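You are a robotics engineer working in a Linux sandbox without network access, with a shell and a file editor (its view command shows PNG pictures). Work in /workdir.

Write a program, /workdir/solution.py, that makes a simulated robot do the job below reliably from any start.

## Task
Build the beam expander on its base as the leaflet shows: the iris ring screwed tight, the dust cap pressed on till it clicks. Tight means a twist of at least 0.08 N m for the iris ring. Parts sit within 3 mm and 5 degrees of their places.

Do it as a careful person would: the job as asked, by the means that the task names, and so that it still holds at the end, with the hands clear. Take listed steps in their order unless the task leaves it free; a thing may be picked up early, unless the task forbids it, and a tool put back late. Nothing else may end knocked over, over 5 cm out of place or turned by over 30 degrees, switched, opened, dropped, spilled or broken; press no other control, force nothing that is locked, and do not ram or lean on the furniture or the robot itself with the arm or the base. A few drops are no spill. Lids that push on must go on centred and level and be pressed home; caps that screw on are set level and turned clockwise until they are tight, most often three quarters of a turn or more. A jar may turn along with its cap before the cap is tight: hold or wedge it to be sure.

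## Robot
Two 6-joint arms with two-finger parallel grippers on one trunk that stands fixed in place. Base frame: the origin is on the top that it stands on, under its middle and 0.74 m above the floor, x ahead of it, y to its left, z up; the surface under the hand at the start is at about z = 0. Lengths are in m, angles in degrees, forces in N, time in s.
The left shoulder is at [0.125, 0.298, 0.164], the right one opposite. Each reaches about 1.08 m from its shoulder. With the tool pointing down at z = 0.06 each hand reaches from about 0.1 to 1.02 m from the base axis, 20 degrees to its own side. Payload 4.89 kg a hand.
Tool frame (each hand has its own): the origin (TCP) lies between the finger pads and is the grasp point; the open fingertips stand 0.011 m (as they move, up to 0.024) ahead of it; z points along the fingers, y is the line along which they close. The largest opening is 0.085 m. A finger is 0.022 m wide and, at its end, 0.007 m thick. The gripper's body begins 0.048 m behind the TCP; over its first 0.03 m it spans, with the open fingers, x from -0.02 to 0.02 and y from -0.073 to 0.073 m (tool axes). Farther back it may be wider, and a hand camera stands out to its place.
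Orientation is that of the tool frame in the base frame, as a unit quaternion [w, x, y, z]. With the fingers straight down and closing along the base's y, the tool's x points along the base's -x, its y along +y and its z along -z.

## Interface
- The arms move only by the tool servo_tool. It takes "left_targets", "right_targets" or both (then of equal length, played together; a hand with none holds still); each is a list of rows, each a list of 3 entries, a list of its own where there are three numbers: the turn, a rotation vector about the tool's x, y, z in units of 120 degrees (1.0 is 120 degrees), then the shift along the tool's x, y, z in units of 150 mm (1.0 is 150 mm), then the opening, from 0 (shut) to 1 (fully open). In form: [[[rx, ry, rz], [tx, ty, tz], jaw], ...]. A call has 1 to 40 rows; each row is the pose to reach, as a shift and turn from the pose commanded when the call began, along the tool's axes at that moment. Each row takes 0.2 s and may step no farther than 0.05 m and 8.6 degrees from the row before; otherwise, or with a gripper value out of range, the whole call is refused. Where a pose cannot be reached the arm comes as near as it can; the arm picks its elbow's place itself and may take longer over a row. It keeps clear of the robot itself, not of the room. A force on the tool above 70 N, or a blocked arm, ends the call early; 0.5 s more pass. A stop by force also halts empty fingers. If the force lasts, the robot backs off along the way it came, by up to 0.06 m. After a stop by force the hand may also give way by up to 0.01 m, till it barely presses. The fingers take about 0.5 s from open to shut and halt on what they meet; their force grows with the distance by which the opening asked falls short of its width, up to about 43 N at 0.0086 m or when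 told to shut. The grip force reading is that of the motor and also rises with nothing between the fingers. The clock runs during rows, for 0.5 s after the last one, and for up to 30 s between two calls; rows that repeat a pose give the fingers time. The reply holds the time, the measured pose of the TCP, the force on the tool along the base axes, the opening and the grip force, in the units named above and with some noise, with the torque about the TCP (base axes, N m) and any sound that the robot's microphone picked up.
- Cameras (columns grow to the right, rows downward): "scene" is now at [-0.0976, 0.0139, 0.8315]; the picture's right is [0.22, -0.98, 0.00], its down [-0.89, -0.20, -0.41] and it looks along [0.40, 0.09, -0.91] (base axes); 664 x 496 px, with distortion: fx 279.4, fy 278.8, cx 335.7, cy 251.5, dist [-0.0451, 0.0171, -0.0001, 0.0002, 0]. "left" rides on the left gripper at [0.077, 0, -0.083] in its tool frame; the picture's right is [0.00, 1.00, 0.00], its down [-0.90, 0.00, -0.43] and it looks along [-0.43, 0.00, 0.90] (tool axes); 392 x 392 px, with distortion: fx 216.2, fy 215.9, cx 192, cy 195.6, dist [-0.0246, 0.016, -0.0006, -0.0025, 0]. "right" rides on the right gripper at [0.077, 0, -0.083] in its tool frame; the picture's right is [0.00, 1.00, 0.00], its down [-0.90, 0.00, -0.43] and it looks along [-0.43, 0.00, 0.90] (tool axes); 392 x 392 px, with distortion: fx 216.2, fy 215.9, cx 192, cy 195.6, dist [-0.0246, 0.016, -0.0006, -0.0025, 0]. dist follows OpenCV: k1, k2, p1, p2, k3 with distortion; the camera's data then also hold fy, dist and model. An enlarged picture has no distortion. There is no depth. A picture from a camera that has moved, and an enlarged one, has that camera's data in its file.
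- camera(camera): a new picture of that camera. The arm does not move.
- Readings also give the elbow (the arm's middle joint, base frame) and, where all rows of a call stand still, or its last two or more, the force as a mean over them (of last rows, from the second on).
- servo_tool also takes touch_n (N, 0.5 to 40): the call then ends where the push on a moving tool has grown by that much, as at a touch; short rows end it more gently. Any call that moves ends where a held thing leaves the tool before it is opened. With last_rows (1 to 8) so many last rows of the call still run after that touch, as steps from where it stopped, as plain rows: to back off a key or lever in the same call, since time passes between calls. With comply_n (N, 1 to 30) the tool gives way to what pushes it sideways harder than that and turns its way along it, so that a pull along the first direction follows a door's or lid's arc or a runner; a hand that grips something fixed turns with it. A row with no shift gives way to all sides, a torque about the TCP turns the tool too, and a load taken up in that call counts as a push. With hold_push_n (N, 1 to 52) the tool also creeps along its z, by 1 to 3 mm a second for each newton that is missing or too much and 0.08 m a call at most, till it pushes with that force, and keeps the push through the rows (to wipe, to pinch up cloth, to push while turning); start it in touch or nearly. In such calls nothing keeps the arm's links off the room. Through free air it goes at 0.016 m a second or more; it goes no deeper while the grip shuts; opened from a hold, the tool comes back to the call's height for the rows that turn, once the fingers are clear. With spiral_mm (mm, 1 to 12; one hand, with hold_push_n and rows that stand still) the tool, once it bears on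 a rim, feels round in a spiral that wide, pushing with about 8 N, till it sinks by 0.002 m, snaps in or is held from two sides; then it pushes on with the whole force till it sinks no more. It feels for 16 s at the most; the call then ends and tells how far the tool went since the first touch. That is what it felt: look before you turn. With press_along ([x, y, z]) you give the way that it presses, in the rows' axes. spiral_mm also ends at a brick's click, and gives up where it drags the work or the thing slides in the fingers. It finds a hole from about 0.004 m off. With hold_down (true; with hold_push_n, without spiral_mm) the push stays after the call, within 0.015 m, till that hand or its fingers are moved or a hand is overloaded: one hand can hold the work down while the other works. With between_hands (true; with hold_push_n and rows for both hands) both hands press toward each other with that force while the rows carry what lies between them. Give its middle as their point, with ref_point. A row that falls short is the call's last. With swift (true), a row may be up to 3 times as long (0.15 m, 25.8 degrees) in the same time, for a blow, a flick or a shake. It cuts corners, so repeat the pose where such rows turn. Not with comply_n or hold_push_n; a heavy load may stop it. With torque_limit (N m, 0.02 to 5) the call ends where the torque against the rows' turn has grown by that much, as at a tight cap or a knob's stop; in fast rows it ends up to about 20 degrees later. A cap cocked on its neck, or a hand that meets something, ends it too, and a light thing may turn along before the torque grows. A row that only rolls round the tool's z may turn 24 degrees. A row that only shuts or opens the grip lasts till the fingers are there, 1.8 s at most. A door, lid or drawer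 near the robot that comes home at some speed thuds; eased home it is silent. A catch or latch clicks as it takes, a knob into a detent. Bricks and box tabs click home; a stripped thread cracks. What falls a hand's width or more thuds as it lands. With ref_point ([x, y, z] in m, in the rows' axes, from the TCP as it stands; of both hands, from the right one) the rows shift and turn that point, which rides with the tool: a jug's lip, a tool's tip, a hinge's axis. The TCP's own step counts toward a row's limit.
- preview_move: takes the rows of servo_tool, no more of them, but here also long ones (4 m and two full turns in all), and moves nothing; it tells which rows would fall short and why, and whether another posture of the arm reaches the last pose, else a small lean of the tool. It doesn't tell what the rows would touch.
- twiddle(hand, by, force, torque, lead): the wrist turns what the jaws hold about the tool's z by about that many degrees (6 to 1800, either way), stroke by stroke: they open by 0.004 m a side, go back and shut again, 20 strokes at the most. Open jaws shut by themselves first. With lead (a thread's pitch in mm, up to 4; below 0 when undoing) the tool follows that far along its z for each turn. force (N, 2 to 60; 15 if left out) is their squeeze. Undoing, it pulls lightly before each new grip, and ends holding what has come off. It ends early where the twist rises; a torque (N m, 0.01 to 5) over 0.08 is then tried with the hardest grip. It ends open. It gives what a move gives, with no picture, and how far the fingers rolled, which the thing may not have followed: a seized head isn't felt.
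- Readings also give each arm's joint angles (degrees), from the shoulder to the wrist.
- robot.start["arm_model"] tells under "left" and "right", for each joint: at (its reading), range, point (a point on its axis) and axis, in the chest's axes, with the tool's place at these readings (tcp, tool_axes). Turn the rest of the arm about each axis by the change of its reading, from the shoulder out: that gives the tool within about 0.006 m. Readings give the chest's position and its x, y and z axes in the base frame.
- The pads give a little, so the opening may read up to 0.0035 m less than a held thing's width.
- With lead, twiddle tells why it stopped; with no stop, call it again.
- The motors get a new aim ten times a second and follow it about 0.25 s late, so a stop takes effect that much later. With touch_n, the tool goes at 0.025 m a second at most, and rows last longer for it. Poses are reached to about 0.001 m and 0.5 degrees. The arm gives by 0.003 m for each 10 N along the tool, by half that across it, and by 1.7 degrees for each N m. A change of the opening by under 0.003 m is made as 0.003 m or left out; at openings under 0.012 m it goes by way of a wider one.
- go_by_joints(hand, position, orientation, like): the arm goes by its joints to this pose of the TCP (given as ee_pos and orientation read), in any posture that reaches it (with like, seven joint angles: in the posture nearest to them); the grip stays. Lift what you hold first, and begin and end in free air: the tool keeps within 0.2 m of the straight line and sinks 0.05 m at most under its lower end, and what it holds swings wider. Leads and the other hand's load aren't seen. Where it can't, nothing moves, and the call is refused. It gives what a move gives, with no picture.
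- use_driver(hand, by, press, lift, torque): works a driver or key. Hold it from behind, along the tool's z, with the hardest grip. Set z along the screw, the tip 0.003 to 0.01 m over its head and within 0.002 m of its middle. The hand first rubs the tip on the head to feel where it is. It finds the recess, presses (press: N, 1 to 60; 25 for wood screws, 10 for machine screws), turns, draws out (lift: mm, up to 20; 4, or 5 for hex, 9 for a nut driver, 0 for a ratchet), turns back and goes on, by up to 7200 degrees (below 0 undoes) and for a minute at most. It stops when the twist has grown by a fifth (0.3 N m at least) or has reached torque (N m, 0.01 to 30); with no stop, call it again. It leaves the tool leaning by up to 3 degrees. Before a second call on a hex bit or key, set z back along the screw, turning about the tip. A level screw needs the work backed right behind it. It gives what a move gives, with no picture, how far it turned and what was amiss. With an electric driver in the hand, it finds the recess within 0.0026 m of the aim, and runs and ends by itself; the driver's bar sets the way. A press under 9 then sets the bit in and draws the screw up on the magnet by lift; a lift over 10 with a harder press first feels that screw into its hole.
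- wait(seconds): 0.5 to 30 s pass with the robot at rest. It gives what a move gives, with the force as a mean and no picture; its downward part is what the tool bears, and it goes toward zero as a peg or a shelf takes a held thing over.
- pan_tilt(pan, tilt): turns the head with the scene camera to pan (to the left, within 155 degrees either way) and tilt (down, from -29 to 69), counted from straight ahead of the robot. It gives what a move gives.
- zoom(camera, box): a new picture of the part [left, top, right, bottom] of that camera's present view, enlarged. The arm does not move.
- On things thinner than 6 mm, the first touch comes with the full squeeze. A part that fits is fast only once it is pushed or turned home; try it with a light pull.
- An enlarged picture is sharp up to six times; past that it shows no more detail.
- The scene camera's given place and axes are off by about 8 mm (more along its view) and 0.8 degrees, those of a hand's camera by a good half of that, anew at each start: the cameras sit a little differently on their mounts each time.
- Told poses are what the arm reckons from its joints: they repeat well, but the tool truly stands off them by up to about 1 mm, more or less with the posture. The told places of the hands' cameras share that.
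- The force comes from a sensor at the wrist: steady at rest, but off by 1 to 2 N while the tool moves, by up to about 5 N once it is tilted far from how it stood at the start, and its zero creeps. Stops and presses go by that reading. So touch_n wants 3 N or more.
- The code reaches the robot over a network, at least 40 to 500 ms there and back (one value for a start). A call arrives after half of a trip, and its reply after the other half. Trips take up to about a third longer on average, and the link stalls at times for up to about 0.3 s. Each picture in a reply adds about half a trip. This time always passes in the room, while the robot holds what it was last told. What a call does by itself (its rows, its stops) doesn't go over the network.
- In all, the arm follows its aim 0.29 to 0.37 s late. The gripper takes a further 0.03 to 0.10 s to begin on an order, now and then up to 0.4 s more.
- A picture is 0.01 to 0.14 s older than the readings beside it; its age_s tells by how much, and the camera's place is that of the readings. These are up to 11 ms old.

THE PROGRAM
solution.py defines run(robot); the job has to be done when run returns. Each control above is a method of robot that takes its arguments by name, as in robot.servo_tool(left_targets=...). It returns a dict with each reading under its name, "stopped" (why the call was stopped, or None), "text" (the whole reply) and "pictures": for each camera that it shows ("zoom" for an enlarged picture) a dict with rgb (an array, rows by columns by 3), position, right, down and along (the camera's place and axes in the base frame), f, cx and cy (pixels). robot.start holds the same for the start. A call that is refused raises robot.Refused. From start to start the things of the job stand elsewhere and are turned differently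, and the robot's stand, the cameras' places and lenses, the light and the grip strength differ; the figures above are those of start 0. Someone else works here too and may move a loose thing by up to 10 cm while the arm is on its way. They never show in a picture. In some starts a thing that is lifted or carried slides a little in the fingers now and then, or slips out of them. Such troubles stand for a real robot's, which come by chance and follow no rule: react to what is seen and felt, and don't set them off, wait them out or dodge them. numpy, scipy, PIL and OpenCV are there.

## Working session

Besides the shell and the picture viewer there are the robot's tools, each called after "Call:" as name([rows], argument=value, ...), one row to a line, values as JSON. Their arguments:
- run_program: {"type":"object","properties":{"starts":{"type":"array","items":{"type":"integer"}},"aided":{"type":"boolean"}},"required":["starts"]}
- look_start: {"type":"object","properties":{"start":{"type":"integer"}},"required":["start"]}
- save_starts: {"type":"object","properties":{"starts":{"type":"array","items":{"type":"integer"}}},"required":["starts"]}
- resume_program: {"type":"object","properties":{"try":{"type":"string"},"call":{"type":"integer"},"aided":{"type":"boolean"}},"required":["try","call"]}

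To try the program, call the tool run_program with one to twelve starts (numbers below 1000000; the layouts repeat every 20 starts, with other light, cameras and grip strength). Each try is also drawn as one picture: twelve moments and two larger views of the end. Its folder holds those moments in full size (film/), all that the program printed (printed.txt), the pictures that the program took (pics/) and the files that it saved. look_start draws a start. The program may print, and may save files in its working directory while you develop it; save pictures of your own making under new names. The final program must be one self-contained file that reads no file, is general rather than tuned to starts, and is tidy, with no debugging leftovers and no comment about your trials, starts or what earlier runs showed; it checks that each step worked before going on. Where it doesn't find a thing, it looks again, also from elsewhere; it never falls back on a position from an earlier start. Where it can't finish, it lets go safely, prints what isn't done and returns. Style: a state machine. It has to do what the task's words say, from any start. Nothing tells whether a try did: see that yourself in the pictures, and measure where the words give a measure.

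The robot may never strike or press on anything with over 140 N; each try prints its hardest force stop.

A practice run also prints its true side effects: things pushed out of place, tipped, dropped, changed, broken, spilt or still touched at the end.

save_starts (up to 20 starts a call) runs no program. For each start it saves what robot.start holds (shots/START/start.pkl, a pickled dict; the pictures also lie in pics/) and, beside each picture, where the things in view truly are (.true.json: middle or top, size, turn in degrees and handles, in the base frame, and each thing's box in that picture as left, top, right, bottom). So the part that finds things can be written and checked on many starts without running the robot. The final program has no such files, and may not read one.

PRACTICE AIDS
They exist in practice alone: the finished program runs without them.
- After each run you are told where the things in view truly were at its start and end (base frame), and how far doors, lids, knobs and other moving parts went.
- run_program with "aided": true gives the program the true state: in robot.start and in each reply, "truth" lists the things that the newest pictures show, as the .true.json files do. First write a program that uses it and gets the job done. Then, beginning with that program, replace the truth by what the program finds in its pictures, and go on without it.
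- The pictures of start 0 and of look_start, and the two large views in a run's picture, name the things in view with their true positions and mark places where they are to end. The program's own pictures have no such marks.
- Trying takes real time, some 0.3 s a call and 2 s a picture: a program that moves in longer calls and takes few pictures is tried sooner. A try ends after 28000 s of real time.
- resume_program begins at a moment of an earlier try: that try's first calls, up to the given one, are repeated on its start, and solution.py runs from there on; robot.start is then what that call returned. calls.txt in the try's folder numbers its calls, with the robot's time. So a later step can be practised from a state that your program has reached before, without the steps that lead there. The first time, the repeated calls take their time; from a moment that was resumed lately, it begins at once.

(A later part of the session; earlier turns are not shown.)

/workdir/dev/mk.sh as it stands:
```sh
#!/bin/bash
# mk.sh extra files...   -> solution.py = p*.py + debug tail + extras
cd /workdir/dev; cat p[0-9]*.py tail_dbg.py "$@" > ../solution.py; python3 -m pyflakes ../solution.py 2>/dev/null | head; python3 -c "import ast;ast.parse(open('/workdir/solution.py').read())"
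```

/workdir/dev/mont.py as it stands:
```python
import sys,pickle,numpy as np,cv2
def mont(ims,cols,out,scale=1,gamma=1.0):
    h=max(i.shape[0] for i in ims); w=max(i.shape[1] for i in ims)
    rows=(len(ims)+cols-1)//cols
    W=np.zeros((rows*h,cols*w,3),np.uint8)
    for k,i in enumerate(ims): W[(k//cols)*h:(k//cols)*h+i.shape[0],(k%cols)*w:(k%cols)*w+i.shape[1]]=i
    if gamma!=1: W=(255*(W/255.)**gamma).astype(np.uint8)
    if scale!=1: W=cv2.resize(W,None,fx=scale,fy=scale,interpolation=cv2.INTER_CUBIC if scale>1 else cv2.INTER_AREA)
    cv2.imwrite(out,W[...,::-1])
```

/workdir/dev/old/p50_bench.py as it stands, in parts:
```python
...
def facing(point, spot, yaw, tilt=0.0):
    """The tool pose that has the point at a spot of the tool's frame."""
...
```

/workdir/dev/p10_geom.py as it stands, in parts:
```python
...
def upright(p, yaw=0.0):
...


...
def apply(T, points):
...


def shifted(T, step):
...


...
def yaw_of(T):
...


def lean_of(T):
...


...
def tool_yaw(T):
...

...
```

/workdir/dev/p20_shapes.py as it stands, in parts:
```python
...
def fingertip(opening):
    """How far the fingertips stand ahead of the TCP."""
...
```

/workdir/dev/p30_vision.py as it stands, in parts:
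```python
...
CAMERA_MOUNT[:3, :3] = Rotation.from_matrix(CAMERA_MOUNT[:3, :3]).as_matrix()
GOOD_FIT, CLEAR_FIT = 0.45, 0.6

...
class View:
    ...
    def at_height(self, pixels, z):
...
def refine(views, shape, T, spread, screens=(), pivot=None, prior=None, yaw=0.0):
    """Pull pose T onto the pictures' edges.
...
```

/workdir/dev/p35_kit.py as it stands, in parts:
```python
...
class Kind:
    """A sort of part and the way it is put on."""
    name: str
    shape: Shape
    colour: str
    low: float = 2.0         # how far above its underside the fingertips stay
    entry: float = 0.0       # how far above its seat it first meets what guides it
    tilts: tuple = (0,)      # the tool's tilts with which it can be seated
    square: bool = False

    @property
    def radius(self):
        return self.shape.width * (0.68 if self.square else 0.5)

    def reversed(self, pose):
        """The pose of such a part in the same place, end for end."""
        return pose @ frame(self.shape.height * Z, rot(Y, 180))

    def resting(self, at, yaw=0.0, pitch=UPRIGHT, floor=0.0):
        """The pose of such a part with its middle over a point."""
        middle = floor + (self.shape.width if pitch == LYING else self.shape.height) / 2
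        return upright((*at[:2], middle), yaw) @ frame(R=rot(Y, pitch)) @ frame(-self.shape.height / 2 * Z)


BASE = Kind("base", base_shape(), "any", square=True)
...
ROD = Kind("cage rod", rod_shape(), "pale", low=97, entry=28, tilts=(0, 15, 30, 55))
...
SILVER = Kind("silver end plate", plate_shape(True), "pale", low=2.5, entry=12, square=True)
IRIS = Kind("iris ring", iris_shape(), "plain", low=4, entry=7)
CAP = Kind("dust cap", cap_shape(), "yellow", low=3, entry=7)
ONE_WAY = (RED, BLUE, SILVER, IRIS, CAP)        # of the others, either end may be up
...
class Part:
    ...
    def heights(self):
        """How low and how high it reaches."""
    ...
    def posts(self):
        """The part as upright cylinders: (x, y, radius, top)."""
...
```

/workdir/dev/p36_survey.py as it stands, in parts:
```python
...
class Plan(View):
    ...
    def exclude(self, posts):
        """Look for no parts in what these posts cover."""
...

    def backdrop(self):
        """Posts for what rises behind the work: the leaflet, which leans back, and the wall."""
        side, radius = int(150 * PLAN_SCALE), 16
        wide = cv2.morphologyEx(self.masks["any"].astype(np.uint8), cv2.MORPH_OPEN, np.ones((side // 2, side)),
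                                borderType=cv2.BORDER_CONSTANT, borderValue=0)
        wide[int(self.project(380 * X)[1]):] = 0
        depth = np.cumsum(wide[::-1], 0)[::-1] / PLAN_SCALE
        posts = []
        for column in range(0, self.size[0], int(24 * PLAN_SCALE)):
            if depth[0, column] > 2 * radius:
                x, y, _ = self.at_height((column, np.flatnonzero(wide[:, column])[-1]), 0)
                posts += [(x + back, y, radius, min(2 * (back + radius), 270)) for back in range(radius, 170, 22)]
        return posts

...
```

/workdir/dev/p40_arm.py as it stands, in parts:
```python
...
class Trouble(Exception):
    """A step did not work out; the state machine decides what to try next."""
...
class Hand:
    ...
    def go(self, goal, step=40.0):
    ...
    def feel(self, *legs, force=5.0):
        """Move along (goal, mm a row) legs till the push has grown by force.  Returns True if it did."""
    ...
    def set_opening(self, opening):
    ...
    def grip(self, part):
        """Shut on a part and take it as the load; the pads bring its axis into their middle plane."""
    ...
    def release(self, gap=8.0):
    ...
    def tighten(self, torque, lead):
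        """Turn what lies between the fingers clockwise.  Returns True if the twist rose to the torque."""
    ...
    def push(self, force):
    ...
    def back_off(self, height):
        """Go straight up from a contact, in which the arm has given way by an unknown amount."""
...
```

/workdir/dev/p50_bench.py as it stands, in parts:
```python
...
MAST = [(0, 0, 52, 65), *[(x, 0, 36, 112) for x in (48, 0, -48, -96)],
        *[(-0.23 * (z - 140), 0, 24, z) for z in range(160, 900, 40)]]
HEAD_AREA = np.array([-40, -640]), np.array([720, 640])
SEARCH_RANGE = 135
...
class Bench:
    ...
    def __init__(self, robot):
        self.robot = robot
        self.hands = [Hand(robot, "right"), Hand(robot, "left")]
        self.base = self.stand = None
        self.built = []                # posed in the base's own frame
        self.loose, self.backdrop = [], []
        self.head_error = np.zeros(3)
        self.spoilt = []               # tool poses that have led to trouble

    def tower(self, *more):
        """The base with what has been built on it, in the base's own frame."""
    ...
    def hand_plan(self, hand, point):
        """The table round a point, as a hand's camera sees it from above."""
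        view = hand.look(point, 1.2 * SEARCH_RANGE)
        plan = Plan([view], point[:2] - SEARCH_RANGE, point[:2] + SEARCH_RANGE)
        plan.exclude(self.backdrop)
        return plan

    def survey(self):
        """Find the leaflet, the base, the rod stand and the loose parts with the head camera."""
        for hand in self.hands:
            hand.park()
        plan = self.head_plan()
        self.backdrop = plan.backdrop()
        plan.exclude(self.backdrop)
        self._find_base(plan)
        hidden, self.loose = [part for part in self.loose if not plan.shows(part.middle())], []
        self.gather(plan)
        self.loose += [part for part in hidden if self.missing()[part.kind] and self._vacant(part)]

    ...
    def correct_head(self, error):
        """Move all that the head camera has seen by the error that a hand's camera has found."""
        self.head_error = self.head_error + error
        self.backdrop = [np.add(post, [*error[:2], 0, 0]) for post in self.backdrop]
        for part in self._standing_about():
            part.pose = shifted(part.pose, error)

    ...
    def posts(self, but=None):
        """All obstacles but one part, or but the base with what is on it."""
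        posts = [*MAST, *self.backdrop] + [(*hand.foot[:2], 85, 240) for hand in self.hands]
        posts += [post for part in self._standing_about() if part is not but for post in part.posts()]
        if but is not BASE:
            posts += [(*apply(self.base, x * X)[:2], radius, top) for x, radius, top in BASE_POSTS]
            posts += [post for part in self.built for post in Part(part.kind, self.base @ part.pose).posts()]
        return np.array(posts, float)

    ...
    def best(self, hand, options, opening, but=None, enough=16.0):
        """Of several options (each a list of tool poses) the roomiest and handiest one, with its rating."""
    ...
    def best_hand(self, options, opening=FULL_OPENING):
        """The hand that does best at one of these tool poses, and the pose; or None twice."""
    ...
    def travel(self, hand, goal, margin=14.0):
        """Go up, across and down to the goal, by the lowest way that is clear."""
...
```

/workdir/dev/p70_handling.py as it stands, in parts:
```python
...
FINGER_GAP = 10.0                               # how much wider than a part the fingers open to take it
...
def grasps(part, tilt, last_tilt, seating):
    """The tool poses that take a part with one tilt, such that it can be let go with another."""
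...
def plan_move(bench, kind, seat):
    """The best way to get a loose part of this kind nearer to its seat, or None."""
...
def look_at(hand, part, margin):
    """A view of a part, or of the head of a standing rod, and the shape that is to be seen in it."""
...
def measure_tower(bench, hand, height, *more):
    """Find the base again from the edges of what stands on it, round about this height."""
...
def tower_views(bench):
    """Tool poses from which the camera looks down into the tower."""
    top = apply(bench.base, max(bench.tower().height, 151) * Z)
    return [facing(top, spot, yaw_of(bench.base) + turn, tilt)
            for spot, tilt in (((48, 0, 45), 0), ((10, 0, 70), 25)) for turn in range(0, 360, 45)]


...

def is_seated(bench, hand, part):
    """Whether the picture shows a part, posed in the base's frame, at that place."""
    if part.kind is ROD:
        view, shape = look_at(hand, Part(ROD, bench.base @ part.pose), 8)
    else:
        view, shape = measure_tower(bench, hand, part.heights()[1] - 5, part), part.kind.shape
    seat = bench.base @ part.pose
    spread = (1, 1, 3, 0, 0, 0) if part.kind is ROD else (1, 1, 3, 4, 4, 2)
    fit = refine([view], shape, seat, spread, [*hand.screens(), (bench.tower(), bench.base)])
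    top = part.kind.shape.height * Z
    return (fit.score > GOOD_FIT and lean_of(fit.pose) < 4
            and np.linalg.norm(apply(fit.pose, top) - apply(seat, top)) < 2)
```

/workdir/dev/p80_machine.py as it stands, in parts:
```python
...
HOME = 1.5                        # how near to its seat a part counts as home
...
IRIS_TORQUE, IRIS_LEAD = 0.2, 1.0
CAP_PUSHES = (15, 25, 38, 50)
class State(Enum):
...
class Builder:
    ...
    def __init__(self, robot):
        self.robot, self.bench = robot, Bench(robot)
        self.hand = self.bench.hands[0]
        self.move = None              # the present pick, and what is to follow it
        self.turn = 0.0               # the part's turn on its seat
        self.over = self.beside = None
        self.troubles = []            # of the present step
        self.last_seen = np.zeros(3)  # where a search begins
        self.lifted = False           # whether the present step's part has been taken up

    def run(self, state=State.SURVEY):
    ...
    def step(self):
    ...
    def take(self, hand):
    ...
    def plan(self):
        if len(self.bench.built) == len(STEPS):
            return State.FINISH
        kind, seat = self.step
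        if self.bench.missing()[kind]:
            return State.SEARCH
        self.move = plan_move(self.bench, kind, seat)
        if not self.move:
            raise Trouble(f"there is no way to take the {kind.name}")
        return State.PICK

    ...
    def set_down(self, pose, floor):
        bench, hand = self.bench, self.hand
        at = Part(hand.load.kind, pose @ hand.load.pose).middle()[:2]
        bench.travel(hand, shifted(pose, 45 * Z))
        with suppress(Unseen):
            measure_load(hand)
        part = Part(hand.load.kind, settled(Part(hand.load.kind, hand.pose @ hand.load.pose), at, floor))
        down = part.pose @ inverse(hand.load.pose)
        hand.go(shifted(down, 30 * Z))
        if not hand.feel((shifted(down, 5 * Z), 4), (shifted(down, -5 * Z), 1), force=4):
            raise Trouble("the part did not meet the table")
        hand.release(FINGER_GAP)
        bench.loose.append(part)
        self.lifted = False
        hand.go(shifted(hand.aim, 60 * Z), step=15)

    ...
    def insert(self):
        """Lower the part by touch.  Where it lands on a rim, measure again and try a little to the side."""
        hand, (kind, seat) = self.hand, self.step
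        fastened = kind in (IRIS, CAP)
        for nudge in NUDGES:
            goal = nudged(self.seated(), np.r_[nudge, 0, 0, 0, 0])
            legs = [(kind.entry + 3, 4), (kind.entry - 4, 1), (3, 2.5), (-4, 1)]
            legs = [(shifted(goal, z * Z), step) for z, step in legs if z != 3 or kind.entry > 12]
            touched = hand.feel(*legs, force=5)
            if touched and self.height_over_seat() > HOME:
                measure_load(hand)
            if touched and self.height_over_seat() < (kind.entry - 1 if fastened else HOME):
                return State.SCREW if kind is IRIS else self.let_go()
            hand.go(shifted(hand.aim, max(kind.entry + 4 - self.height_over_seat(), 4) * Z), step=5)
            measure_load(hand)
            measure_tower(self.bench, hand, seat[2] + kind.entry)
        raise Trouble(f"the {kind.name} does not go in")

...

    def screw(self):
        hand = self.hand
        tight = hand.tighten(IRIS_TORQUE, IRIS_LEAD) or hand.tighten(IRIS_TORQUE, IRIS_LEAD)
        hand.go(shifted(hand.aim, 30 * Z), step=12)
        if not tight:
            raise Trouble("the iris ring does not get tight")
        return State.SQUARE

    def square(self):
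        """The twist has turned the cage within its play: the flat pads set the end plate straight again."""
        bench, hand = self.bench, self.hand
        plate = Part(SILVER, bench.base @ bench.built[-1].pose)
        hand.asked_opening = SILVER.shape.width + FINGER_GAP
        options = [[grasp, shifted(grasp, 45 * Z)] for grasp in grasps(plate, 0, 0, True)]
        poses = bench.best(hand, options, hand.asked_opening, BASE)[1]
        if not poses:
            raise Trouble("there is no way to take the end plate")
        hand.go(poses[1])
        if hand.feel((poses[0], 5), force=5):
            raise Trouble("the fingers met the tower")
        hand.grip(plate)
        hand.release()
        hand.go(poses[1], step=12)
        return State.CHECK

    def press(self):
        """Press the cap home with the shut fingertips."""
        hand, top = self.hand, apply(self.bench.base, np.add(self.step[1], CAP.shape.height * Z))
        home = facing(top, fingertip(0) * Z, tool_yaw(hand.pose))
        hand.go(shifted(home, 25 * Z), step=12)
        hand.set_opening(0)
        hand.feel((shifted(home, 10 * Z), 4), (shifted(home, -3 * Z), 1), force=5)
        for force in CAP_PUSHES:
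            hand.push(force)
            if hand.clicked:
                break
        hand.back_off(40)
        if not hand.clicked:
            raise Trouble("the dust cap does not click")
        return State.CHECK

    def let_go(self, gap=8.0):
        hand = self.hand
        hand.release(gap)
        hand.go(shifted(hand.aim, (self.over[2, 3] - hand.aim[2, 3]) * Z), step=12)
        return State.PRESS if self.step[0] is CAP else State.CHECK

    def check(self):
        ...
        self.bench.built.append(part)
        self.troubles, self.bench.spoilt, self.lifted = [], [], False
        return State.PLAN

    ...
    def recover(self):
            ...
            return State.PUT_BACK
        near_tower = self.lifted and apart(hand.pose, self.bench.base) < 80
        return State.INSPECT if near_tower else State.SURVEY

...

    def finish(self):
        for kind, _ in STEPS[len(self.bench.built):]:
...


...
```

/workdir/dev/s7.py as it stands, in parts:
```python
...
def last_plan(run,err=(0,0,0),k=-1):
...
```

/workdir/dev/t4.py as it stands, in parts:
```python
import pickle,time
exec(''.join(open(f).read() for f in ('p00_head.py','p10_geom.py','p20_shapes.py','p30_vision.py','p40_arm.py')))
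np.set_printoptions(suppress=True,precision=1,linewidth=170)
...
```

```bash
cd /workdir/dev; python3 - <<'E'
import re
def sub(f,a,b,n=1):
    s=open(f).read(); assert s.count(a)>=1,(f,a); open(f,'w').write(s.replace(a,b) if n==0 else s.replace(a,b,n))
sub('p36_survey.py','''    def backdrop(self):
        """Posts for what rises behind the work: the leaflet, which leans back, and the wall."""
''','''    def surroundings(self):
        """Posts for the wall along the table's far edge, and for the shelf on the bench to its left."""
        far, left, _ = self.at_height(np.argwhere(self.free)[:, ::-1], 0).max(0)
        return [(far + 1e5, 0, 1e5, 1e4)] + [(far - 110, left + y, 140, 400) for y in (150, 300)]

    def leaflet(self):
        """Posts for the leaflet, which stands behind the work and leans back."""
''')
sub('p50_bench.py','self.loose, self.backdrop = [], []','self.loose, self.leaflet, self.surroundings = [], [], []')
sub('p50_bench.py','''        self.backdrop = plan.backdrop()
        plan.exclude(self.backdrop)''','''        self.leaflet, self.surroundings = plan.leaflet(), plan.surroundings()
        plan.exclude(self.leaflet)''')
sub('p50_bench.py','plan.exclude(self.backdrop)','plan.exclude(self.leaflet)')
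sub('p50_bench.py','''        self.backdrop = [np.add(post, [*error[:2], 0, 0]) for post in self.backdrop]
''','''        for posts in (self.leaflet, self.surroundings):
            posts[:] = [np.add(post, [*error[:2], 0, 0]) for post in posts]
''')
sub('p50_bench.py','[*MAST, *self.backdrop]','[*MAST, *self.leaflet, *self.surroundings]')
s=open('p70_handling.py').read()
i=s.index('def is_seated')
s=s[:i]+'''def is_seated(bench, hand, part, proud=0.0):
    """Whether the picture shows a part, posed in the base's frame, at that place or up to proud above it."""
    kind, top = part.kind, part.kind.shape.height * Z
    if kind is ROD:
        view = look_at(hand, Part(ROD, bench.base @ part.pose), 10)[0]
    else:
        view = measure_tower(bench, hand, part.heights()[1] - 5, part)
    seat, screens = bench.base @ part.pose, [*hand.screens(), (bench.tower(), bench.base)]
    level = max((refine([view], kind.shape, shifted(seat, z * Z), (0.4, 0.4, 0.5, 0, 0, 1), screens)
                 for z in {0.0, proud}), key=lambda fit: fit.score)
    free = refine([view], kind.shape, level.pose, (1, 1, 3, 4, 4, 2), screens)
    pose = free.pose if free.score > level.score + 0.05 else level.pose
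    off = apply(pose, top) - apply(seat, top)
    off[2] -= np.clip(off[2], 0, proud)
    return level.score > SEATED_FIT and lean_of(pose) < 4 and np.linalg.norm(off) < 1.8
'''
s=s.replace('''    top = apply(bench.base, max(bench.tower().height, 151) * Z)
    return [facing(top, spot, yaw_of(bench.base) + turn, tilt)
            for spot, tilt in (((48, 0, 45), 0), ((10, 0, 70), 25)) for turn in range(0, 360, 45)]''','''    top = apply(bench.base, max(bench.tower().height + 20, 151) * Z)
    return [facing(top, spot, yaw_of(bench.base) + turn, tilt)
            for spot, tilt in (((48, 0, 45), 0), ((10, 0, 70), 25)) for turn in range(0, 360, 45)]''')
open('p70_handling.py','w').write(s)
sub('p30_vision.py','GOOD_FIT, CLEAR_FIT = 0.45, 0.6','GOOD_FIT, SEATED_FIT, CLEAR_FIT = 0.45, 0.5, 0.6')
f='p80_machine.py'
sub(f,'''        self.lifted = False           # whether the present step's part has been taken up
''','''        self.lifted = False           # whether the step's part has been taken up and not seen on the table since
        self.fastened = False         # whether it has been screwed tight or has clicked
''')
sub(f,'''            return State.SEARCH
        self.move = plan_move(self.bench, kind, seat)''','''            return State.SEARCH
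        self.move, self.lifted = plan_move(self.bench, kind, seat), False''')
sub(f,'''        bench.loose.append(part)
        self.lifted = False
''','''        bench.loose.append(part)
        self.lifted = False
''')
sub(f,'''        fastened = kind in (IRIS, CAP)
        for nudge''','''        for nudge''')
sub(f,"(kind.entry - 1 if fastened else HOME)","(kind.entry - 1 if kind.proud else HOME)")
s=open(f).read()
a=s.index('    def screw(self):'); b=s.index('    def let_go(')
s=s[:a]+'''    def screw(self):
        hand = self.hand
        if not hand.load:
            self.grip_on_tower(Part(IRIS, upright(np.add(self.step[1], IRIS.proud * Z))))
        tight = hand.tighten(IRIS_TORQUE, IRIS_LEAD) or hand.tighten(IRIS_TORQUE, IRIS_LEAD)
        hand.go(shifted(hand.aim, 30 * Z), step=12)
        if not tight:
            raise Trouble("the iris ring does not get tight")
        return State.SQUARE

    def square(self):
        """The twist has turned the cage within its play: the flat pads set the end plate straight again."""
        self.grip_on_tower(self.bench.built[-1])
        self.hand.release()
        self.hand.go(shifted(self.hand.aim, 45 * Z), step=12)
        self.fastened = True
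        return State.CHECK

    def grip_on_tower(self, part):
        """Take hold of a part, posed in the base's frame, from above."""
        bench, hand = self.bench, self.hand
        part = Part(part.kind, bench.base @ part.pose)
        hand.asked_opening = part.kind.shape.width + FINGER_GAP
        options = [[grasp, shifted(grasp, 45 * Z)] for grasp in grasps(part, 0, 0, True)]
        poses = bench.best(hand, options, hand.asked_opening, BASE)[1]
        if not poses:
            raise Trouble(f"there is no way to take hold of the {part.kind.name}")
        hand.go(poses[1])
        if hand.feel((poses[0], 5), force=5):
            raise Trouble("the fingers met the tower")
        hand.grip(part)

    def press(self):
        """Press the cap home with the shut fingertips."""
        bench, hand = self.bench, self.hand
        top = apply(bench.base, np.add(self.step[1], CAP.shape.height * Z))
        options = [[facing(top, fingertip(0) * Z, tool_yaw(hand.pose) + turn)] for turn in (0, 45, -45, 90, -90, 180)]
        home = next((poses[0] for poses in options if bench.best(hand, [poses], 0, BASE)[1]), options[0][0])
        hand.go(shifted(home, 25 * Z), step=12)
        hand.set_opening(0)
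        hand.feel((shifted(home, 10 * Z), 4), (shifted(home, -3 * Z), 1), force=5)
        for force in CAP_PUSHES:
            hand.push(force)
            if hand.clicked:
                break
        self.fastened = hand.clicked
        hand.back_off(40)
        if not self.fastened:
            raise Trouble("the dust cap does not click")
        return State.CHECK

'''+s[b:]
s=s.replace("self.troubles, self.bench.spoilt, self.lifted = [], [], False","self.troubles, self.bench.spoilt, self.lifted, self.fastened = [], [], False, False")
a=s.index('        near_tower = self.lifted'); b=s.index('    def finish(')
s=s[:a]+'''        return State.INSPECT if self.lifted else State.SURVEY

    def inspect(self):
        """A part that has left the fingers may be in its place after all."""
        bench, (kind, seat) = self.bench, self.step
        hand, self.beside = bench.best_hand(tower_views(bench))
        if hand:
            self.take(hand)
            hand.asked_opening = 60
            bench.spoilt.append(self.beside)
            with suppress(Unseen):
                bench.travel(hand, self.beside)
                if is_seated(bench, hand, Part(kind, upright(seat)), kind.proud):
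                    return State.CHECK if self.fastened or not kind.proud else State.SCREW if kind is IRIS else State.PRESS
        return State.SURVEY

'''+s[b:]
open(f,'w').write(s)
sub('p35_kit.py','''    square: bool = False
''','''    square: bool = False
    proud: float = 0.0       # how far above its seat it rests before it is fastened
''')
sub('p35_kit.py','"plain", low=4, entry=7)','"plain", low=4, entry=7, proud=3.1)')
sub('p35_kit.py','"yellow", low=3, entry=7)','"yellow", low=3, entry=7, proud=1.5)')
E
grep -n backdrop *.py | cut -c1-160; cat plan_test.py
```

```text
plan_test.py:29:        x,y=LEAF[k]; b.backdrop=[(x+back,y+dy,16,min(2*(back+16),270)) for dy in range(-216,217,24) for back in range(16,170,22)]
s5.py:9:    posts=plan.backdrop(); plan.exclude(posts); print(s,len(posts),'foot',np.min(posts,0),np.max(posts,0),time.time()-t0)
w2.py:16:    plan=last_plan(run,k=0); b=np.array(plan.backdrop()); print(run,len(b),b[:,0].min(),b[:,0].max(),b[:,1].min(),b[:,1].max())
from off import *
import sys,time
g=load_code(); globals().update(g)
KINDS={k.name:k for k,_ in STEPS}
import re
def truth_of(k):
    F=Fake(k); return F,F.start['truth']
EXTRA={7:[('gold waveplate cell',None)],11:[('iris ring',(218,-457))],18:[('short lens tube',(283,416))]}
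LEAF={0:(460,148),1:(496,-28),2:(532,-56),6:(460,-61),9:(500,4),11:(495,23),13:(490,30),15:(524,-116),17:(518,-44),18:(482,89),7:(441,-67)}
def fake_go(self,legs,step):
    for b,rf in legs:
        bad=[T for T in self.path(self.aim,b,step,round_foot=rf) if not self.reaches(T)]
        if bad: print('      unreachable on way',self.side,len(bad),bad[0][:3,3],self.aim[:3,3],b[:3,3])
        self.aim=self.pose=b
    self.parked=False
Hand.follow=fake_go
def setup(k):
    F,T=truth_of(k); b=Bench(F); rods=[]
    for t in T:
        c=1000*np.array(t['centre']); P=upright((c[0],c[1],1000*t['foot_top_z'][0]),t['yaw'])
        if t['name'].startswith('fibre'): b.base=P
        elif t['name'] in KINDS:
            b.loose.append(Part(KINDS[t['name']],P))
            if t['name']=='cage rod': rods.append(c)
    for n,p in EXTRA.get(k,[]):
        if p: b.loose.append(Part(KINDS[n],upright((*p,0))))
    rods=np.array(rods); b.stand=Part(STAND,upright(rods.mean(0)*[1,1,0],heading(rods[-1]-rods[0])))
    if k in LEAF:
        x,y=LEAF[k]; b.backdrop=[(x+back,y+dy,16,min(2*(back+16),270)) for dy in range(-216,217,24) for back in range(16,170,22)]
    return b
if __name__=='__main__':
  for k in map(int,sys.argv[1:]):
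    b=setup(k); out=[]; t0=time.time()
    for h in b.hands: h.park()
    for kind,seat in STEPS:
        if not any(p.kind is kind for p in b.loose): b.built.append(Part(kind,upright(seat))); out.append('-'); continue
        for _ in range(4):
            m=plan_move(b,kind,seat)
            if not m: out.append('NONE '+kind.name); break
            h=m.hand; b.use(h); h.asked_opening=kind.shape.width+10
            try:
                b.travel(h,m.viewpoint); r=b.room(h,[m.grasp],h.asked_opening,b.posts(m.part)); h.go(m.grasp); h.load=Part(kind,inverse(m.grasp)@m.part.pose); b.loose.remove(m.part); h.go(shifted(m.grasp,45*Z))
                tag=f"{kind.name[:4]}:{h.side[0]}{tool_tilt(m.grasp):.0f}/{r:.0f}"
                if m.seating:
                    h.load.pose=squared_up(kind,h.load.pose); r2,poses=best_seating(b,h,kind,seat,h.load.pose); b.travel(h,poses[2],margin=9); h.load=None; out.append(tag+f"/{r2:.0f}"); break
                poses=putting_down(b,h,m.last_tilt); b.travel(h,poses[1]); b.loose.append(Part(kind,poses[0]@h.load.pose)); h.load=None; out.append(tag+f" RELAY{poses[0][:2,3].round()}")
            except Trouble as e:
                out.append(f'TROUBLE {kind.name} {e}'); h.load=None; break
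        b.built.append(Part(kind,upright(seat)))
    print(k,' '.join(out),f'{time.time()-t0:.0f}s')
```

```bash
cd /workdir/dev; python3 - <<'E'
def sub(f,a,b):
    s=open(f).read(); assert s.count(a)==1,(f,a); open(f,'w').write(s.replace(a,b))
f='p80_machine.py'
sub(f,"self.move, self.lifted = plan_move(self.bench, kind, seat), False","self.move = plan_move(self.bench, kind, seat)")
sub(f,"has been taken up and not seen on the table since","has been taken up and not put down again")
sub(f,'''        bench, hand = self.bench, self.hand
        top = apply(bench.base, np.add(self.step[1], CAP.shape.height * Z))
        options = [[facing(top, fingertip(0) * Z, tool_yaw(hand.pose) + turn)] for turn in (0, 45, -45, 90, -90, 180)]
        home = next((poses[0] for poses in options if bench.best(hand, [poses], 0, BASE)[1]), options[0][0])
''','''        hand, top = self.hand, apply(self.bench.base, np.add(self.step[1], CAP.shape.height * Z))
        home = facing(top, fingertip(0) * Z, tool_yaw(hand.pose))
''')
sub(f,'''                    return State.CHECK if self.fastened or not kind.proud else State.SCREW if kind is IRIS else State.PRESS
''','''                    return State.CHECK if self.fastened else {IRIS: State.SCREW, CAP: State.PRESS}.get(kind, State.CHECK)
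''')
sub('plan_test.py',"b.backdrop=[","b.surroundings=[(x+200+1e5,0,1e5,1e4)]+[(x+90,530+y,140,400) for y in (150,300)]; b.leaflet=[")
E
sed -i 's/plan.backdrop()/plan.leaflet()/' s5.py w2.py
cat > w4.py <<'E'
from s7 import *
for run in ['032_start18','032_start20','032_start21','032_start22']:
    plan=last_plan(run,k=0); s=plan.surroundings(); print(run,s[0][0]-1e5,s[1])
E
python3 w4.py; (python3 plan_test.py 0 1 2 6 7 9 > /tmp/a.txt & python3 plan_test.py 11 13 15 17 18 > /tmp/b.txt; wait; cat /tmp/a.txt /tmp/b.txt)
```

```text
032_start18 710.0 (np.float64(600.0000000000001), np.float64(780.0000000000001), 140, 400)
032_start20 684.6666666666715 (np.float64(574.6666666666669), np.float64(780.0000000000001), 140, 400)
032_start21 710.0 (np.float64(600.0), np.float64(780.0000000000002), 140, 400)
032_start22 710.0 (np.float64(600.0), np.float64(780.0000000000001), 140, 400)
0 gree:l0/75/16 shor:l0/23/16 cage:l0/19/16 cage:l0/17/15 cage:l0/19/15 cage:l0/74/7 red :l43/35/15 gold:l0/57/16 long:r0/22/15 blue:r0/70/15 purp:r0/82/15 shor:r0/29/15 silv:l0/53/16 iris:l0/37/16 dust:l0/67/16 18s
1 gree:r0/26/16 shor:r0/25/16 cage:r0/18/16 cage:r0/18/15 cage:r0/18/15 cage:r0/74/8 red :r43/20/16 gold:l0/53/16 long:l0/21/16 blue:l0/25/16 purp:l0/48/16 shor:l0/66/16 silv:r0/67/15 iris:r0/19/16 dust:r0/52/16 19s
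2 gree:l0/38/16 shor:l0/61/16 cage:l0/17/16 cage:l0/18/15 cage:l0/18/15 cage:l0/74/8 red :l43/28/14 gold:l0/59/15 long:l0/60/15 blue:l0/53/15 purp:l0/20/15 shor:l0/11/15 silv:l0/28/15 iris:l0/70/16 dust:l0/66/16 19s
6 - shor:r0/57/16 cage:r0/18/16 cage:r0/18/16 cage:r0/18/15 cage:r0/74/7 red :r43/17/15 gold:l0/18/16 long:r0/31/16 blue:r0/32/16 purp:r0/20/16 shor:r35/15 RELAY[199.  68.] shor:r0/47/16 silv:l0/23/16 iris:l0/68/16 dust:l0/39/16 20s
7 gree:r0/35/16 shor:r0/47/16 cage:r0/17/16 cage:r0/18/16 cage:r0/18/15 cage:r0/74/7 red :r43/43/16 - long:r0/33/16 blue:r20/19 RELAY[332. -51.] blue:r0/41/16 purp:r0/43/16 shor:r0/15/16 silv:r0/55/16 iris:l0/38/16 dust:l0/18/16 18s
9 gree:r0/52/16 shor:r0/35/16 cage:r0/18/16 cage:r0/18/16 cage:r0/18/15 cage:r0/74/7 red :r43/31/16 gold:r0/19/16 long:r0/36/16 blue:r0/83/16 purp:r0/31/16 shor:r0/21/16 silv:r0/31/16 iris:l0/58/16 dust:l0/20/16 17s
11 gree:r0/76/16 shor:r0/33/16 cage:r0/18/16 cage:r0/18/16 cage:r0/18/15 cage:r0/60/8 red :l43/70/15 gold:l0/19/15 long:l0/64/15 blue:l0/25/15 purp:l0/38/15 shor:l0/34/15 silv:l0/25/15 iris:r35/42 RELAY[352. -84.] iris:r0/24/16 dust:r0/67/16 19s
13 gree:r0/33/16 shor:r0/19/16 cage:r0/17/16 cage:r0/37/16 cage:r0/18/15 cage:r0/74/7 red :r43/21/16 gold:r0/17/16 long:r0/42/16 blue:l0/59/16 purp:l0/64/16 shor:r0/44/16 silv:r0/65/16 iris:r0/83/16 dust:r0/21/16 18s
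15 gree:r0/56/16 shor:r0/42/16 cage:r0/18/16 cage:r0/18/15 cage:r0/18/16 cage:r0/62/7 red :r43/37/16 gold:r0/21/16 long:r20/68 RELAY[274. -57.] long:r0/32/16 blue:r0/44/16 purp:r0/53/16 shor:r0/75/16 silv:r0/61/16 iris:r0/83/16 dust:r0/83/16 19s
17 gree:l20/21 RELAY[244.  41.] gree:l0/38/16 shor:l0/36/16 cage:l0/18/16 cage:l0/17/16 cage:l0/18/15 cage:l0/74/7 red :l43/19/15 gold:l0/31/16 long:l0/34/16 blue:l0/65/16 purp:l0/53/16 shor:l0/20/16 silv:r0/28/15 iris:r0/61/16 dust:r0/21/16 21s
18 gree:r0/36/16 shor:r0/36/16 cage:r0/17/16 cage:r0/36/15 cage:r0/18/16 cage:r0/74/7 red :r43/20/16 gold:r0/51/16 long:r0/14/16 blue:l0/66/16 purp:l0/76/16 shor:l0/29/16 silv:r0/64/16 iris:r0/83/16 dust:r35/13 RELAY[ 323. -117.] dust:r0/71/16 19s
```

```bash
cd /workdir/dev; sed -i 's/np.array(\[720, 640\])/np.array([790, 640])/' p50_bench.py; python3 w4.py; ./mk.sh
```

```text
032_start18 729.3333333333285 (np.float64(619.3333333333335), np.float64(780.0000000000001), 140, 400)
032_start20 684.6666666666715 (np.float64(574.6666666666669), np.float64(780.0000000000001), 140, 400)
032_start21 720.6666666666715 (np.float64(610.6666666666667), np.float64(780.0000000000002), 140, 400)
032_start22 730.6666666666715 (np.float64(620.6666666666667), np.float64(780.0000000000001), 140, 400)
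```

Call:
run_program(starts=[3,24,25,26,27,28,29,30], aided=true)

```text
start 3: the program ran to its end; ended at 933 s after 408 calls; force stops 0; side effects: none; picture: runs/033_start3/film.png
truly, at the start (base frame, m): fibre port base middle [0.277, -0.005, 0.027], turned 106.0 degrees; cage rod middle [0.373, 0.2, 0.067], turned -102.0 degrees; cage rod middle [0.365, 0.167, 0.067], turned -102.0 degrees; cage rod middle [0.358, 0.133, 0.067], turned -102.0 degrees; cage rod middle [0.351, 0.1, 0.067], turned -102.0 degrees; green lens cell middle [0.169, 0.078, 0.007], turned 119.0 degrees; short lens tube middle [0.248, 0.233, 0.008], turned -56.0 degrees; red cage plate middle [0.204, 0.139, 0.006], turned -7.0 degrees; gold waveplate cell middle [0.161, -0.072, 0.007], turned -58.0 degrees; long lens tube middle [0.402, -0.082, 0.015], turned -102.0 degrees; blue cage plate middle [0.27, -0.318, 0.006], turned -37.0 degrees; purple lens cell middle [0.189, -0.242, 0.007], turned -55.0 degrees; short lens tube middle [0.139, -0.122, 0.008], turned 84.0 degrees; silver end plate middle [0.393, 0.001, 0.01], turned -148.0 degrees; iris ring middle [0.347, -0.162, 0.011], turned 109.0 degrees; dust cap middle [0.292, -0.166, 0.007], turned -177.0 degrees
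truly, at the end (base frame, m): fibre port base middle [0.278, -0.005, 0.027], turned 106.0 degrees; cage rod middle [0.259, 0.005, 0.089], turned -117.0 degrees; cage rod middle [0.268, -0.024, 0.089], turned -58.0 degrees; cage rod middle [0.297, -0.016, 0.089], turned -147.0 degrees; cage rod middle [0.288, 0.013, 0.089], turned -85.0 degrees; red cage plate middle [0.278, -0.006, 0.075], turned 16.0 degrees; gold waveplate cell middle [0.278, 0.109, 0.007], turned -83.0 degrees; long lens tube middle [0.278, -0.006, 0.096], turned -105.0 degrees; blue cage plate middle [0.278, -0.005, 0.118], turned -74.0 degrees; silver end plate middle [0.279, -0.005, 0.149], turned 106.0 degrees; iris ring middle [0.279, -0.005, 0.163], turned 92.0 degrees; dust cap middle [0.279, -0.005, 0.173], turned -161.0 degrees
the gold waveplate cell slipped out of the fingers
the gold waveplate cell slipped out of the fingers
calls 408 looks 112

start 24: the program ran to its end; ended at 1240 s after 492 calls; force stops 0; side effects: none; picture: runs/033_start24/film.png
truly, at the start (base frame, m): fibre port base middle [0.294, -0.025, 0.027], turned -80.0 degrees; cage rod middle [0.278, 0.218, 0.067], turned -97.0 degrees; cage rod middle [0.273, 0.185, 0.067], turned -97.0 degrees; cage rod middle [0.269, 0.151, 0.067], turned -97.0 degrees; cage rod middle [0.265, 0.117, 0.067], turned -97.0 degrees; green lens cell middle [0.178, -0.356, 0.007], turned 44.0 degrees; short lens tube middle [0.104, 0.187, 0.008], turned -8.0 degrees; red cage plate middle [0.166, 0.062, 0.006], turned 61.0 degrees; gold waveplate cell middle [0.138, -0.209, 0.007], turned 54.0 degrees; long lens tube middle [0.222, -0.184, 0.015], turned 11.0 degrees; blue cage plate middle [0.288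, -0.179, 0.006], turned 3.0 degrees; purple lens cell middle [0.338, 0.107, 0.007], turned -66.0 degrees; short lens tube middle [0.06, 0.102, 0.008], turned -24.0 degrees; silver end plate middle [0.321, 0.303, 0.01], turned -133.0 degrees; iris ring middle [0.11, -0.081, 0.011], turned 168.0 degrees; dust cap middle [0.08, -0.14, 0.007], turned 177.0 degrees
truly, at the end (base frame, m): fibre port base middle [0.294, -0.025, 0.027], turned -80.0 degrees; cage rod middle [0.311, -0.037, 0.089], turned -127.0 degrees; cage rod middle [0.277, -0.013, 0.089], turned -152.0 degrees; cage rod middle [0.282, -0.042, 0.089], turned -95.0 degrees; red cage plate middle [0.294, -0.025, 0.075], turned 100.0 degrees; long lens tube middle [0.294, -0.025, 0.096], turned -25.0 degrees; blue cage plate middle [0.294, -0.025, 0.118], turned 10.0 degrees; purple lens cell middle [0.294, -0.024, 0.126], turned -115.0 degrees; silver end plate middle [0.294, -0.024, 0.149], turned 100.0 degrees; iris ring middle [0.294, -0.024, 0.163], turned -137.0 degrees; dust cap middle [0.294, -0.024, 0.173], turned 157.0 degrees
the right arm was stopped: stopped in row 29 (right hand): the arm was blocked (arm near the robot's body); the commanded pose is now the measured one
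the green lens cell slipped out of the fingers
the dust cap slipped out of the fingers
calls 492 looks 118

start 25: the program did not end by itself; ended at 475 s after 242 calls; force stops 0; side effects: none; picture: runs/033_start25/film.png
truly, at the start (base frame, m): fibre port base middle [0.338, -0.043, 0.027], turned -87.0 degrees; cage rod middle [0.387, 0.212, 0.067], turned -119.0 degrees; cage rod middle [0.371, 0.182, 0.067], turned -119.0 degrees; cage rod middle [0.355, 0.152, 0.067], turned -119.0 degrees; cage rod middle [0.338, 0.122, 0.067], turned -119.0 degrees; green lens cell middle [0.265, -0.3, 0.007], turned 10.0 degrees; short lens tube middle [0.158, 0.236, 0.008], turned 18.0 degrees; red cage plate middle [0.313, 0.353, 0.006], turned 162.0 degrees; gold waveplate cell middle [0.151, -0.108, 0.007], turned -114.0 degrees; long lens tube middle [0.489, -0.349, 0.015], turned 8.0 degrees; blue cage plate middle [0.288, -0.201, 0.006], turned -120.0 degrees; purple lens cell middle [0.233, -0.077, 0.007], turned -30.0 degrees; short lens tube middle [0.392, -0.239, 0.008], turned 33.0 degrees; silver end plate middle [0.167, 0.15, 0.01], turned 114.0 degrees; iris ring middle [0.431, -0.147, 0.011], turned 147.0 degrees; dust cap middle [0.437, 0.037, 0.007], turned 73.0 degrees
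truly, at the end (base frame, m): fibre port base middle [0.338, -0.043, 0.027], turned -87.0 degrees; cage rod middle [0.354, -0.057, 0.089], turned 153.0 degrees; cage rod middle [0.353, -0.027, 0.089], turned 108.0 degrees; cage rod middle [0.323, -0.029, 0.089], turned -163.0 degrees; cage rod middle [0.376, 0.102, 0.021], turned -115.0 degrees; green lens cell middle [0.338, -0.043, 0.056], turned 28.0 degrees; short lens tube middle [0.158, 0.236, 0.008], turned 18.0 degrees; red cage plate middle [0.313, 0.353, 0.006], turned 162.0 degrees; gold waveplate cell middle [0.151, -0.108, 0.007], turned -114.0 degrees; long lens tube middle [0.489, -0.349, 0.015], turned 8.0 degrees; blue cage plate middle [0.288, -0.201, 0.006], turned -120.0 degrees; purple lens cell middle [0.233, -0.077, 0.007], turned -30.0 degrees; short lens tube middle [0.338, -0.043, 0.062], turned 51.0 degrees; silver end plate middle [0.167, 0.15, 0.01], turned 114.0 degrees; iris ring middle [0.431, -0.147, 0.011], turned 147.0 degrees; dust cap middle [0.437, 0.037, 0.007], turned 73.0 degrees
the cage rod does not go in

start 26: the program ran to its end; ended at 1116 s after 416 calls; force stops 0; side effects: none; picture: runs/033_start26/film.png
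truly, at the start (base frame, m): fibre port base middle [0.357, -0.059, 0.027], turned -164.0 degrees; cage rod middle [0.272, 0.25, 0.067], turned -75.0 degrees; cage rod middle [0.281, 0.217, 0.067], turned -75.0 degrees; cage rod middle [0.29, 0.184, 0.067], turned -75.0 degrees; cage rod middle [0.299, 0.151, 0.067], turned -75.0 degrees; short lens tube middle [0.095, 0.219, 0.008], turned 137.0 degrees; red cage plate middle [0.161, -0.103, 0.006], turned 55.0 degrees; gold waveplate cell middle [0.279, -0.372, 0.007], turned 162.0 degrees; long lens tube middle [0.343, -0.374, 0.015], turned -153.0 degrees; blue cage plate middle [0.177, -0.031, 0.006], turned 15.0 degrees; purple lens cell middle [0.285, -0.242, 0.007], turned -13.0 degrees; short lens tube middle [0.073, -0.07, 0.008], turned -76.0 degrees; silver end plate middle [0.463, 0.249, 0.01], turned -131.0 degrees; iris ring middle [0.33, -0.294, 0.011], turned -15.0 degrees; dust cap middle [0.239, -0.139, 0.007], turned 81.0 degrees; expander leaflet middle [0.555, -0.061, 0.133], turned -87.0 degrees
truly, at the end (base frame, m): fibre port base middle [0.357, -0.059, 0.027], turned -164.0 degrees; cage rod middle [0.347, -0.078, 0.089], turned -134.0 degrees; cage rod middle [0.367, -0.041, 0.089], turned -61.0 degrees; cage rod middle [0.338, -0.05, 0.089], turned -74.0 degrees; red cage plate middle [0.357, -0.06, 0.075], turned -164.0 degrees; long lens tube middle [0.357, -0.06, 0.096], turned -126.0 degrees; blue cage plate middle [0.357, -0.06, 0.118], turned -72.0 degrees; silver end plate middle [0.357, -0.06, 0.149], turned 108.0 degrees; iris ring middle [0.357, -0.06, 0.163], turned 3.0 degrees; dust cap middle [0.357, -0.06, 0.173], turned 99.0 degrees
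the green lens cell is not where it was
calls 416 looks 109

start 27: the program ran to its end; ended at 3335 s after 1455 calls; force stops 0; side effects: none; picture: runs/033_start27/film.png
truly, at the start (base frame, m): fibre port base middle [0.161, -0.045, 0.027], turned -104.0 degrees; cage rod middle [0.3, 0.145, 0.067], turned -82.0 degrees; cage rod middle [0.305, 0.112, 0.067], turned -82.0 degrees; cage rod middle [0.31, 0.078, 0.067], turned -82.0 degrees; cage rod middle [0.315, 0.044, 0.067], turned -82.0 degrees; green lens cell middle [0.307, -0.253, 0.007], turned 35.0 degrees; short lens tube middle [0.431, 0.234, 0.008], turned -103.0 degrees; red cage plate middle [0.111, 0.146, 0.006], turned 96.0 degrees; long lens tube middle [0.381, -0.243, 0.015], turned 5.0 degrees; blue cage plate middle [0.449, -0.339, 0.006], turned 28.0 degrees; purple lens cell middle [0.265, -0.136, 0.007], turned -110.0 degrees; short lens tube middle [0.309, -0.063, 0.008], turned -67.0 degrees; silver end plate middle [0.253, 0.35, 0.01], turned 100.0 degrees; iris ring middle [0.179, -0.269, 0.011], turned -122.0 degrees; dust cap middle [0.387, 0.009, 0.007], turned -17.0 degrees; expander leaflet middle [0.537, -0.067, 0.133], turned -89.0 degrees
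truly, at the end (base frame, m): fibre port base middle [0.161, -0.045, 0.027], turned -104.0 degrees; cage rod middle [0.172, -0.063, 0.089], turned -113.0 degrees; cage rod middle [0.151, -0.027, 0.089], turned -177.0 degrees; cage rod middle [0.143, -0.056, 0.089], turned -103.0 degrees; short lens tube middle [0.162, -0.045, 0.132], turned -71.0 degrees; red cage plate middle [0.161, -0.045, 0.075], turned 165.0 degrees; blue cage plate middle [0.161, -0.045, 0.118], turned 165.0 degrees; silver end plate middle [0.162, -0.045, 0.149], turned 165.0 degrees; iris ring middle [0.162, -0.045, 0.163], turned -59.0 degrees; dust cap middle [0.162, -0.045, 0.173], turned 43.0 degrees
the right arm fell short of its goal
the silver end plate is not where it was
the iris ring slipped out of the fingers
the iris ring slipped out of the fingers
the iris ring slipped out of the fingers
the iris ring slipped out of the fingers
calls 1455 looks 313

start 28: the program ran to its end; ended at 863 s after 370 calls; force stops 0; side effects: none; picture: runs/033_start28/film.png
truly, at the start (base frame, m): fibre port base middle [0.305, 0.08, 0.027], turned -90.0 degrees; cage rod middle [0.377, 0.346, 0.067], turned -61.0 degrees; cage rod middle [0.393, 0.316, 0.067], turned -61.0 degrees; cage rod middle [0.409, 0.286, 0.067], turned -61.0 degrees; cage rod middle [0.426, 0.256, 0.067], turned -61.0 degrees; green lens cell middle [0.229, -0.019, 0.007], turned -114.0 degrees; short lens tube middle [0.173, 0.237, 0.008], turned 173.0 degrees; red cage plate middle [0.378, 0.451, 0.006], turned -113.0 degrees; gold waveplate cell middle [0.321, -0.067, 0.007], turned -157.0 degrees; long lens tube middle [0.415, 0.062, 0.015], turned -141.0 degrees; blue cage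 plate middle [0.398, -0.048, 0.006], turned -156.0 degrees; purple lens cell middle [0.285, 0.174, 0.007], turned -155.0 degrees; short lens tube middle [0.255, -0.164, 0.008], turned -110.0 degrees; silver end plate middle [0.302, 0.272, 0.01], turned 151.0 degrees; iris ring middle [0.316, -0.237, 0.011], turned 66.0 degrees; dust cap middle [0.152, 0.051, 0.007], turned -130.0 degrees
truly, at the end (base frame, m): fibre port base middle [0.305, 0.08, 0.027], turned -90.0 degrees; cage rod middle [0.29, 0.065, 0.089], turned -13.0 degrees; cage rod middle [0.29, 0.095, 0.089], turned -158.0 degrees; cage rod middle [0.32, 0.095, 0.089], turned 108.0 degrees; cage rod middle [0.32, 0.065, 0.089], turned 50.0 degrees; red cage plate middle [0.305, 0.08, 0.075], turned 180.0 degrees; long lens tube middle [0.305, 0.08, 0.096], turned -82.0 degrees; blue cage plate middle [0.305, 0.08, 0.118], turned -90.0 degrees; purple lens cell middle [0.305, 0.08, 0.126], turned 145.0 degrees; silver end plate middle [0.306, 0.08, 0.149], turned -179.0 degrees; iris ring middle [0.306, 0.08, 0.163], turned 96.0 degrees; dust cap middle [0.306, 0.08, 0.173], turned -159.0 degrees
calls 370 looks 100

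start 29: the program did not end by itself; ended at 481 s after 264 calls; force stops 0; side effects: none; picture: runs/033_start29/film.png
truly, at the start (base frame, m): fibre port base middle [0.23, 0.086, 0.027], turned -118.0 degrees; cage rod middle [0.361, 0.295, 0.067], turned -75.0 degrees; cage rod middle [0.37, 0.262, 0.067], turned -75.0 degrees; cage rod middle [0.379, 0.229, 0.067], turned -75.0 degrees; cage rod middle [0.388, 0.196, 0.067], turned -75.0 degrees; green lens cell middle [0.439, -0.301, 0.007], turned -108.0 degrees; short lens tube middle [0.343, 0.032, 0.008], turned -10.0 degrees; red cage plate middle [0.14, 0.225, 0.006], turned 118.0 degrees; gold waveplate cell middle [0.304, -0.18, 0.007], turned -180.0 degrees; long lens tube middle [0.213, -0.104, 0.015], turned 24.0 degrees; blue cage plate middle [0.298, -0.106, 0.006], turned 91.0 degrees; purple lens cell middle [0.407, 0.08, 0.007], turned 85.0 degrees; short lens tube middle [0.337, 0.109, 0.008], turned -94.0 degrees; silver end plate middle [0.211, 0.313, 0.01], turned 169.0 degrees; iris ring middle [0.124, -0.184, 0.011], turned -112.0 degrees; dust cap middle [0.442, -0.153, 0.007], turned -110.0 degrees
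truly, at the end (base frame, m): fibre port base middle [0.175, 0.103, 0.027], turned -119.0 degrees; cage rod middle [0.361, 0.295, 0.067], turned -75.0 degrees; cage rod middle [0.34, 0.322, 0.024], turned 1.0 degrees; cage rod middle [0.195, 0.108, 0.089], turned -135.0 degrees; cage rod middle [0.18, 0.082, 0.089], turned -105.0 degrees; green lens cell middle [0.174, 0.102, 0.056], turned -90.0 degrees; short lens tube middle [0.174, 0.102, 0.062], turned -45.0 degrees; red cage plate middle [0.14, 0.225, 0.006], turned 118.0 degrees; gold waveplate cell middle [0.304, -0.18, 0.007], turned -180.0 degrees; long lens tube middle [0.213, -0.104, 0.015], turned 24.0 degrees; blue cage plate middle [0.298, -0.106, 0.006], turned 91.0 degrees; purple lens cell middle [0.407, 0.08, 0.007], turned 85.0 degrees; short lens tube middle [0.337, 0.109, 0.008], turned -94.0 degrees; silver end plate middle [0.211, 0.313, 0.01], turned 169.0 degrees; iris ring middle [0.124, -0.184, 0.011], turned -112.0 degrees; dust cap middle [0.442, -0.153, 0.007], turned -110.0 degrees
the right camera saw the base too seldom
the cage rod does not go in

start 30: the simulator could not run this start; take another
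```

```bash
cd /workdir/runs; ls -d 033*; for s in 25 29; do echo == $s; ls 033_start$s | grep -v state | tr '\n' ' '; cat 033_start$s/printed.txt | tail -20; tail -32 033_start$s/calls.txt | cut -c1-220; done; free -m; df -h /workdir | tail -1
```

```text
033_start24
033_start25
033_start26
033_start27
033_start28
033_start29
033_start3
033_start30
== 25
calls.txt film film.png pics printed.txt solution.py the cage rod does not go in
211 432.9 s zoom
212 433.2 s zoom
213 439.0 s servo_tool
214 441.6 s servo_tool
215 441.8 s zoom
216 442.2 s zoom
217 442.5 s zoom
218 444.3 s servo_tool
219 446.9 s servo_tool
220 451.3 s servo_tool
221 451.5 s zoom
222 451.8 s zoom
223 453.1 s servo_tool
224 454.7 s servo_tool
225 456.1 s servo_tool
226 458.2 s servo_tool
227 467.2 s servo_tool
228 469.8 s servo_tool
229 471.0 s pan_tilt
230 471.2 s camera
231 471.5 s zoom
232 471.8 s zoom
233 472.1 s zoom
234 472.4 s zoom
235 472.7 s zoom
236 472.9 s zoom
237 473.2 s zoom
238 473.6 s zoom
239 473.9 s zoom
240 474.1 s zoom
241 474.4 s zoom
242 474.7 s zoom
== 29
calls.txt film film.png pics printed.txt solution.py the right camera saw the base too seldom
the cage rod does not go in
233 439.0 s servo_tool
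234 439.1 s zoom
235 439.3 s zoom
236 440.8 s servo_tool
237 440.9 s zoom
238 441.1 s zoom
239 441.2 s zoom
240 443.0 s servo_tool
241 445.6 s servo_tool
242 449.0 s servo_tool
243 449.1 s zoom
244 449.3 s zoom
245 450.8 s servo_tool
246 452.5 s servo_tool
247 453.9 s servo_tool
248 456.1 s servo_tool
249 463.8 s servo_tool
250 469.1 s servo_tool
251 473.8 s pan_tilt
252 476.2 s camera
253 476.4 s zoom
254 476.8 s zoom
255 477.1 s zoom
256 477.6 s zoom
257 478.0 s zoom
258 478.4 s zoom
259 478.8 s zoom
260 479.2 s zoom
261 479.6 s zoom
262 480.0 s zoom
263 480.4 s zoom
264 480.8 s zoom
               total        used        free      shared  buff/cache   available
Mem:            3984         284        3791          13          65        3700
Swap:              0           0           0
/dev/vda        252G  4.5G   77G   6% /
```

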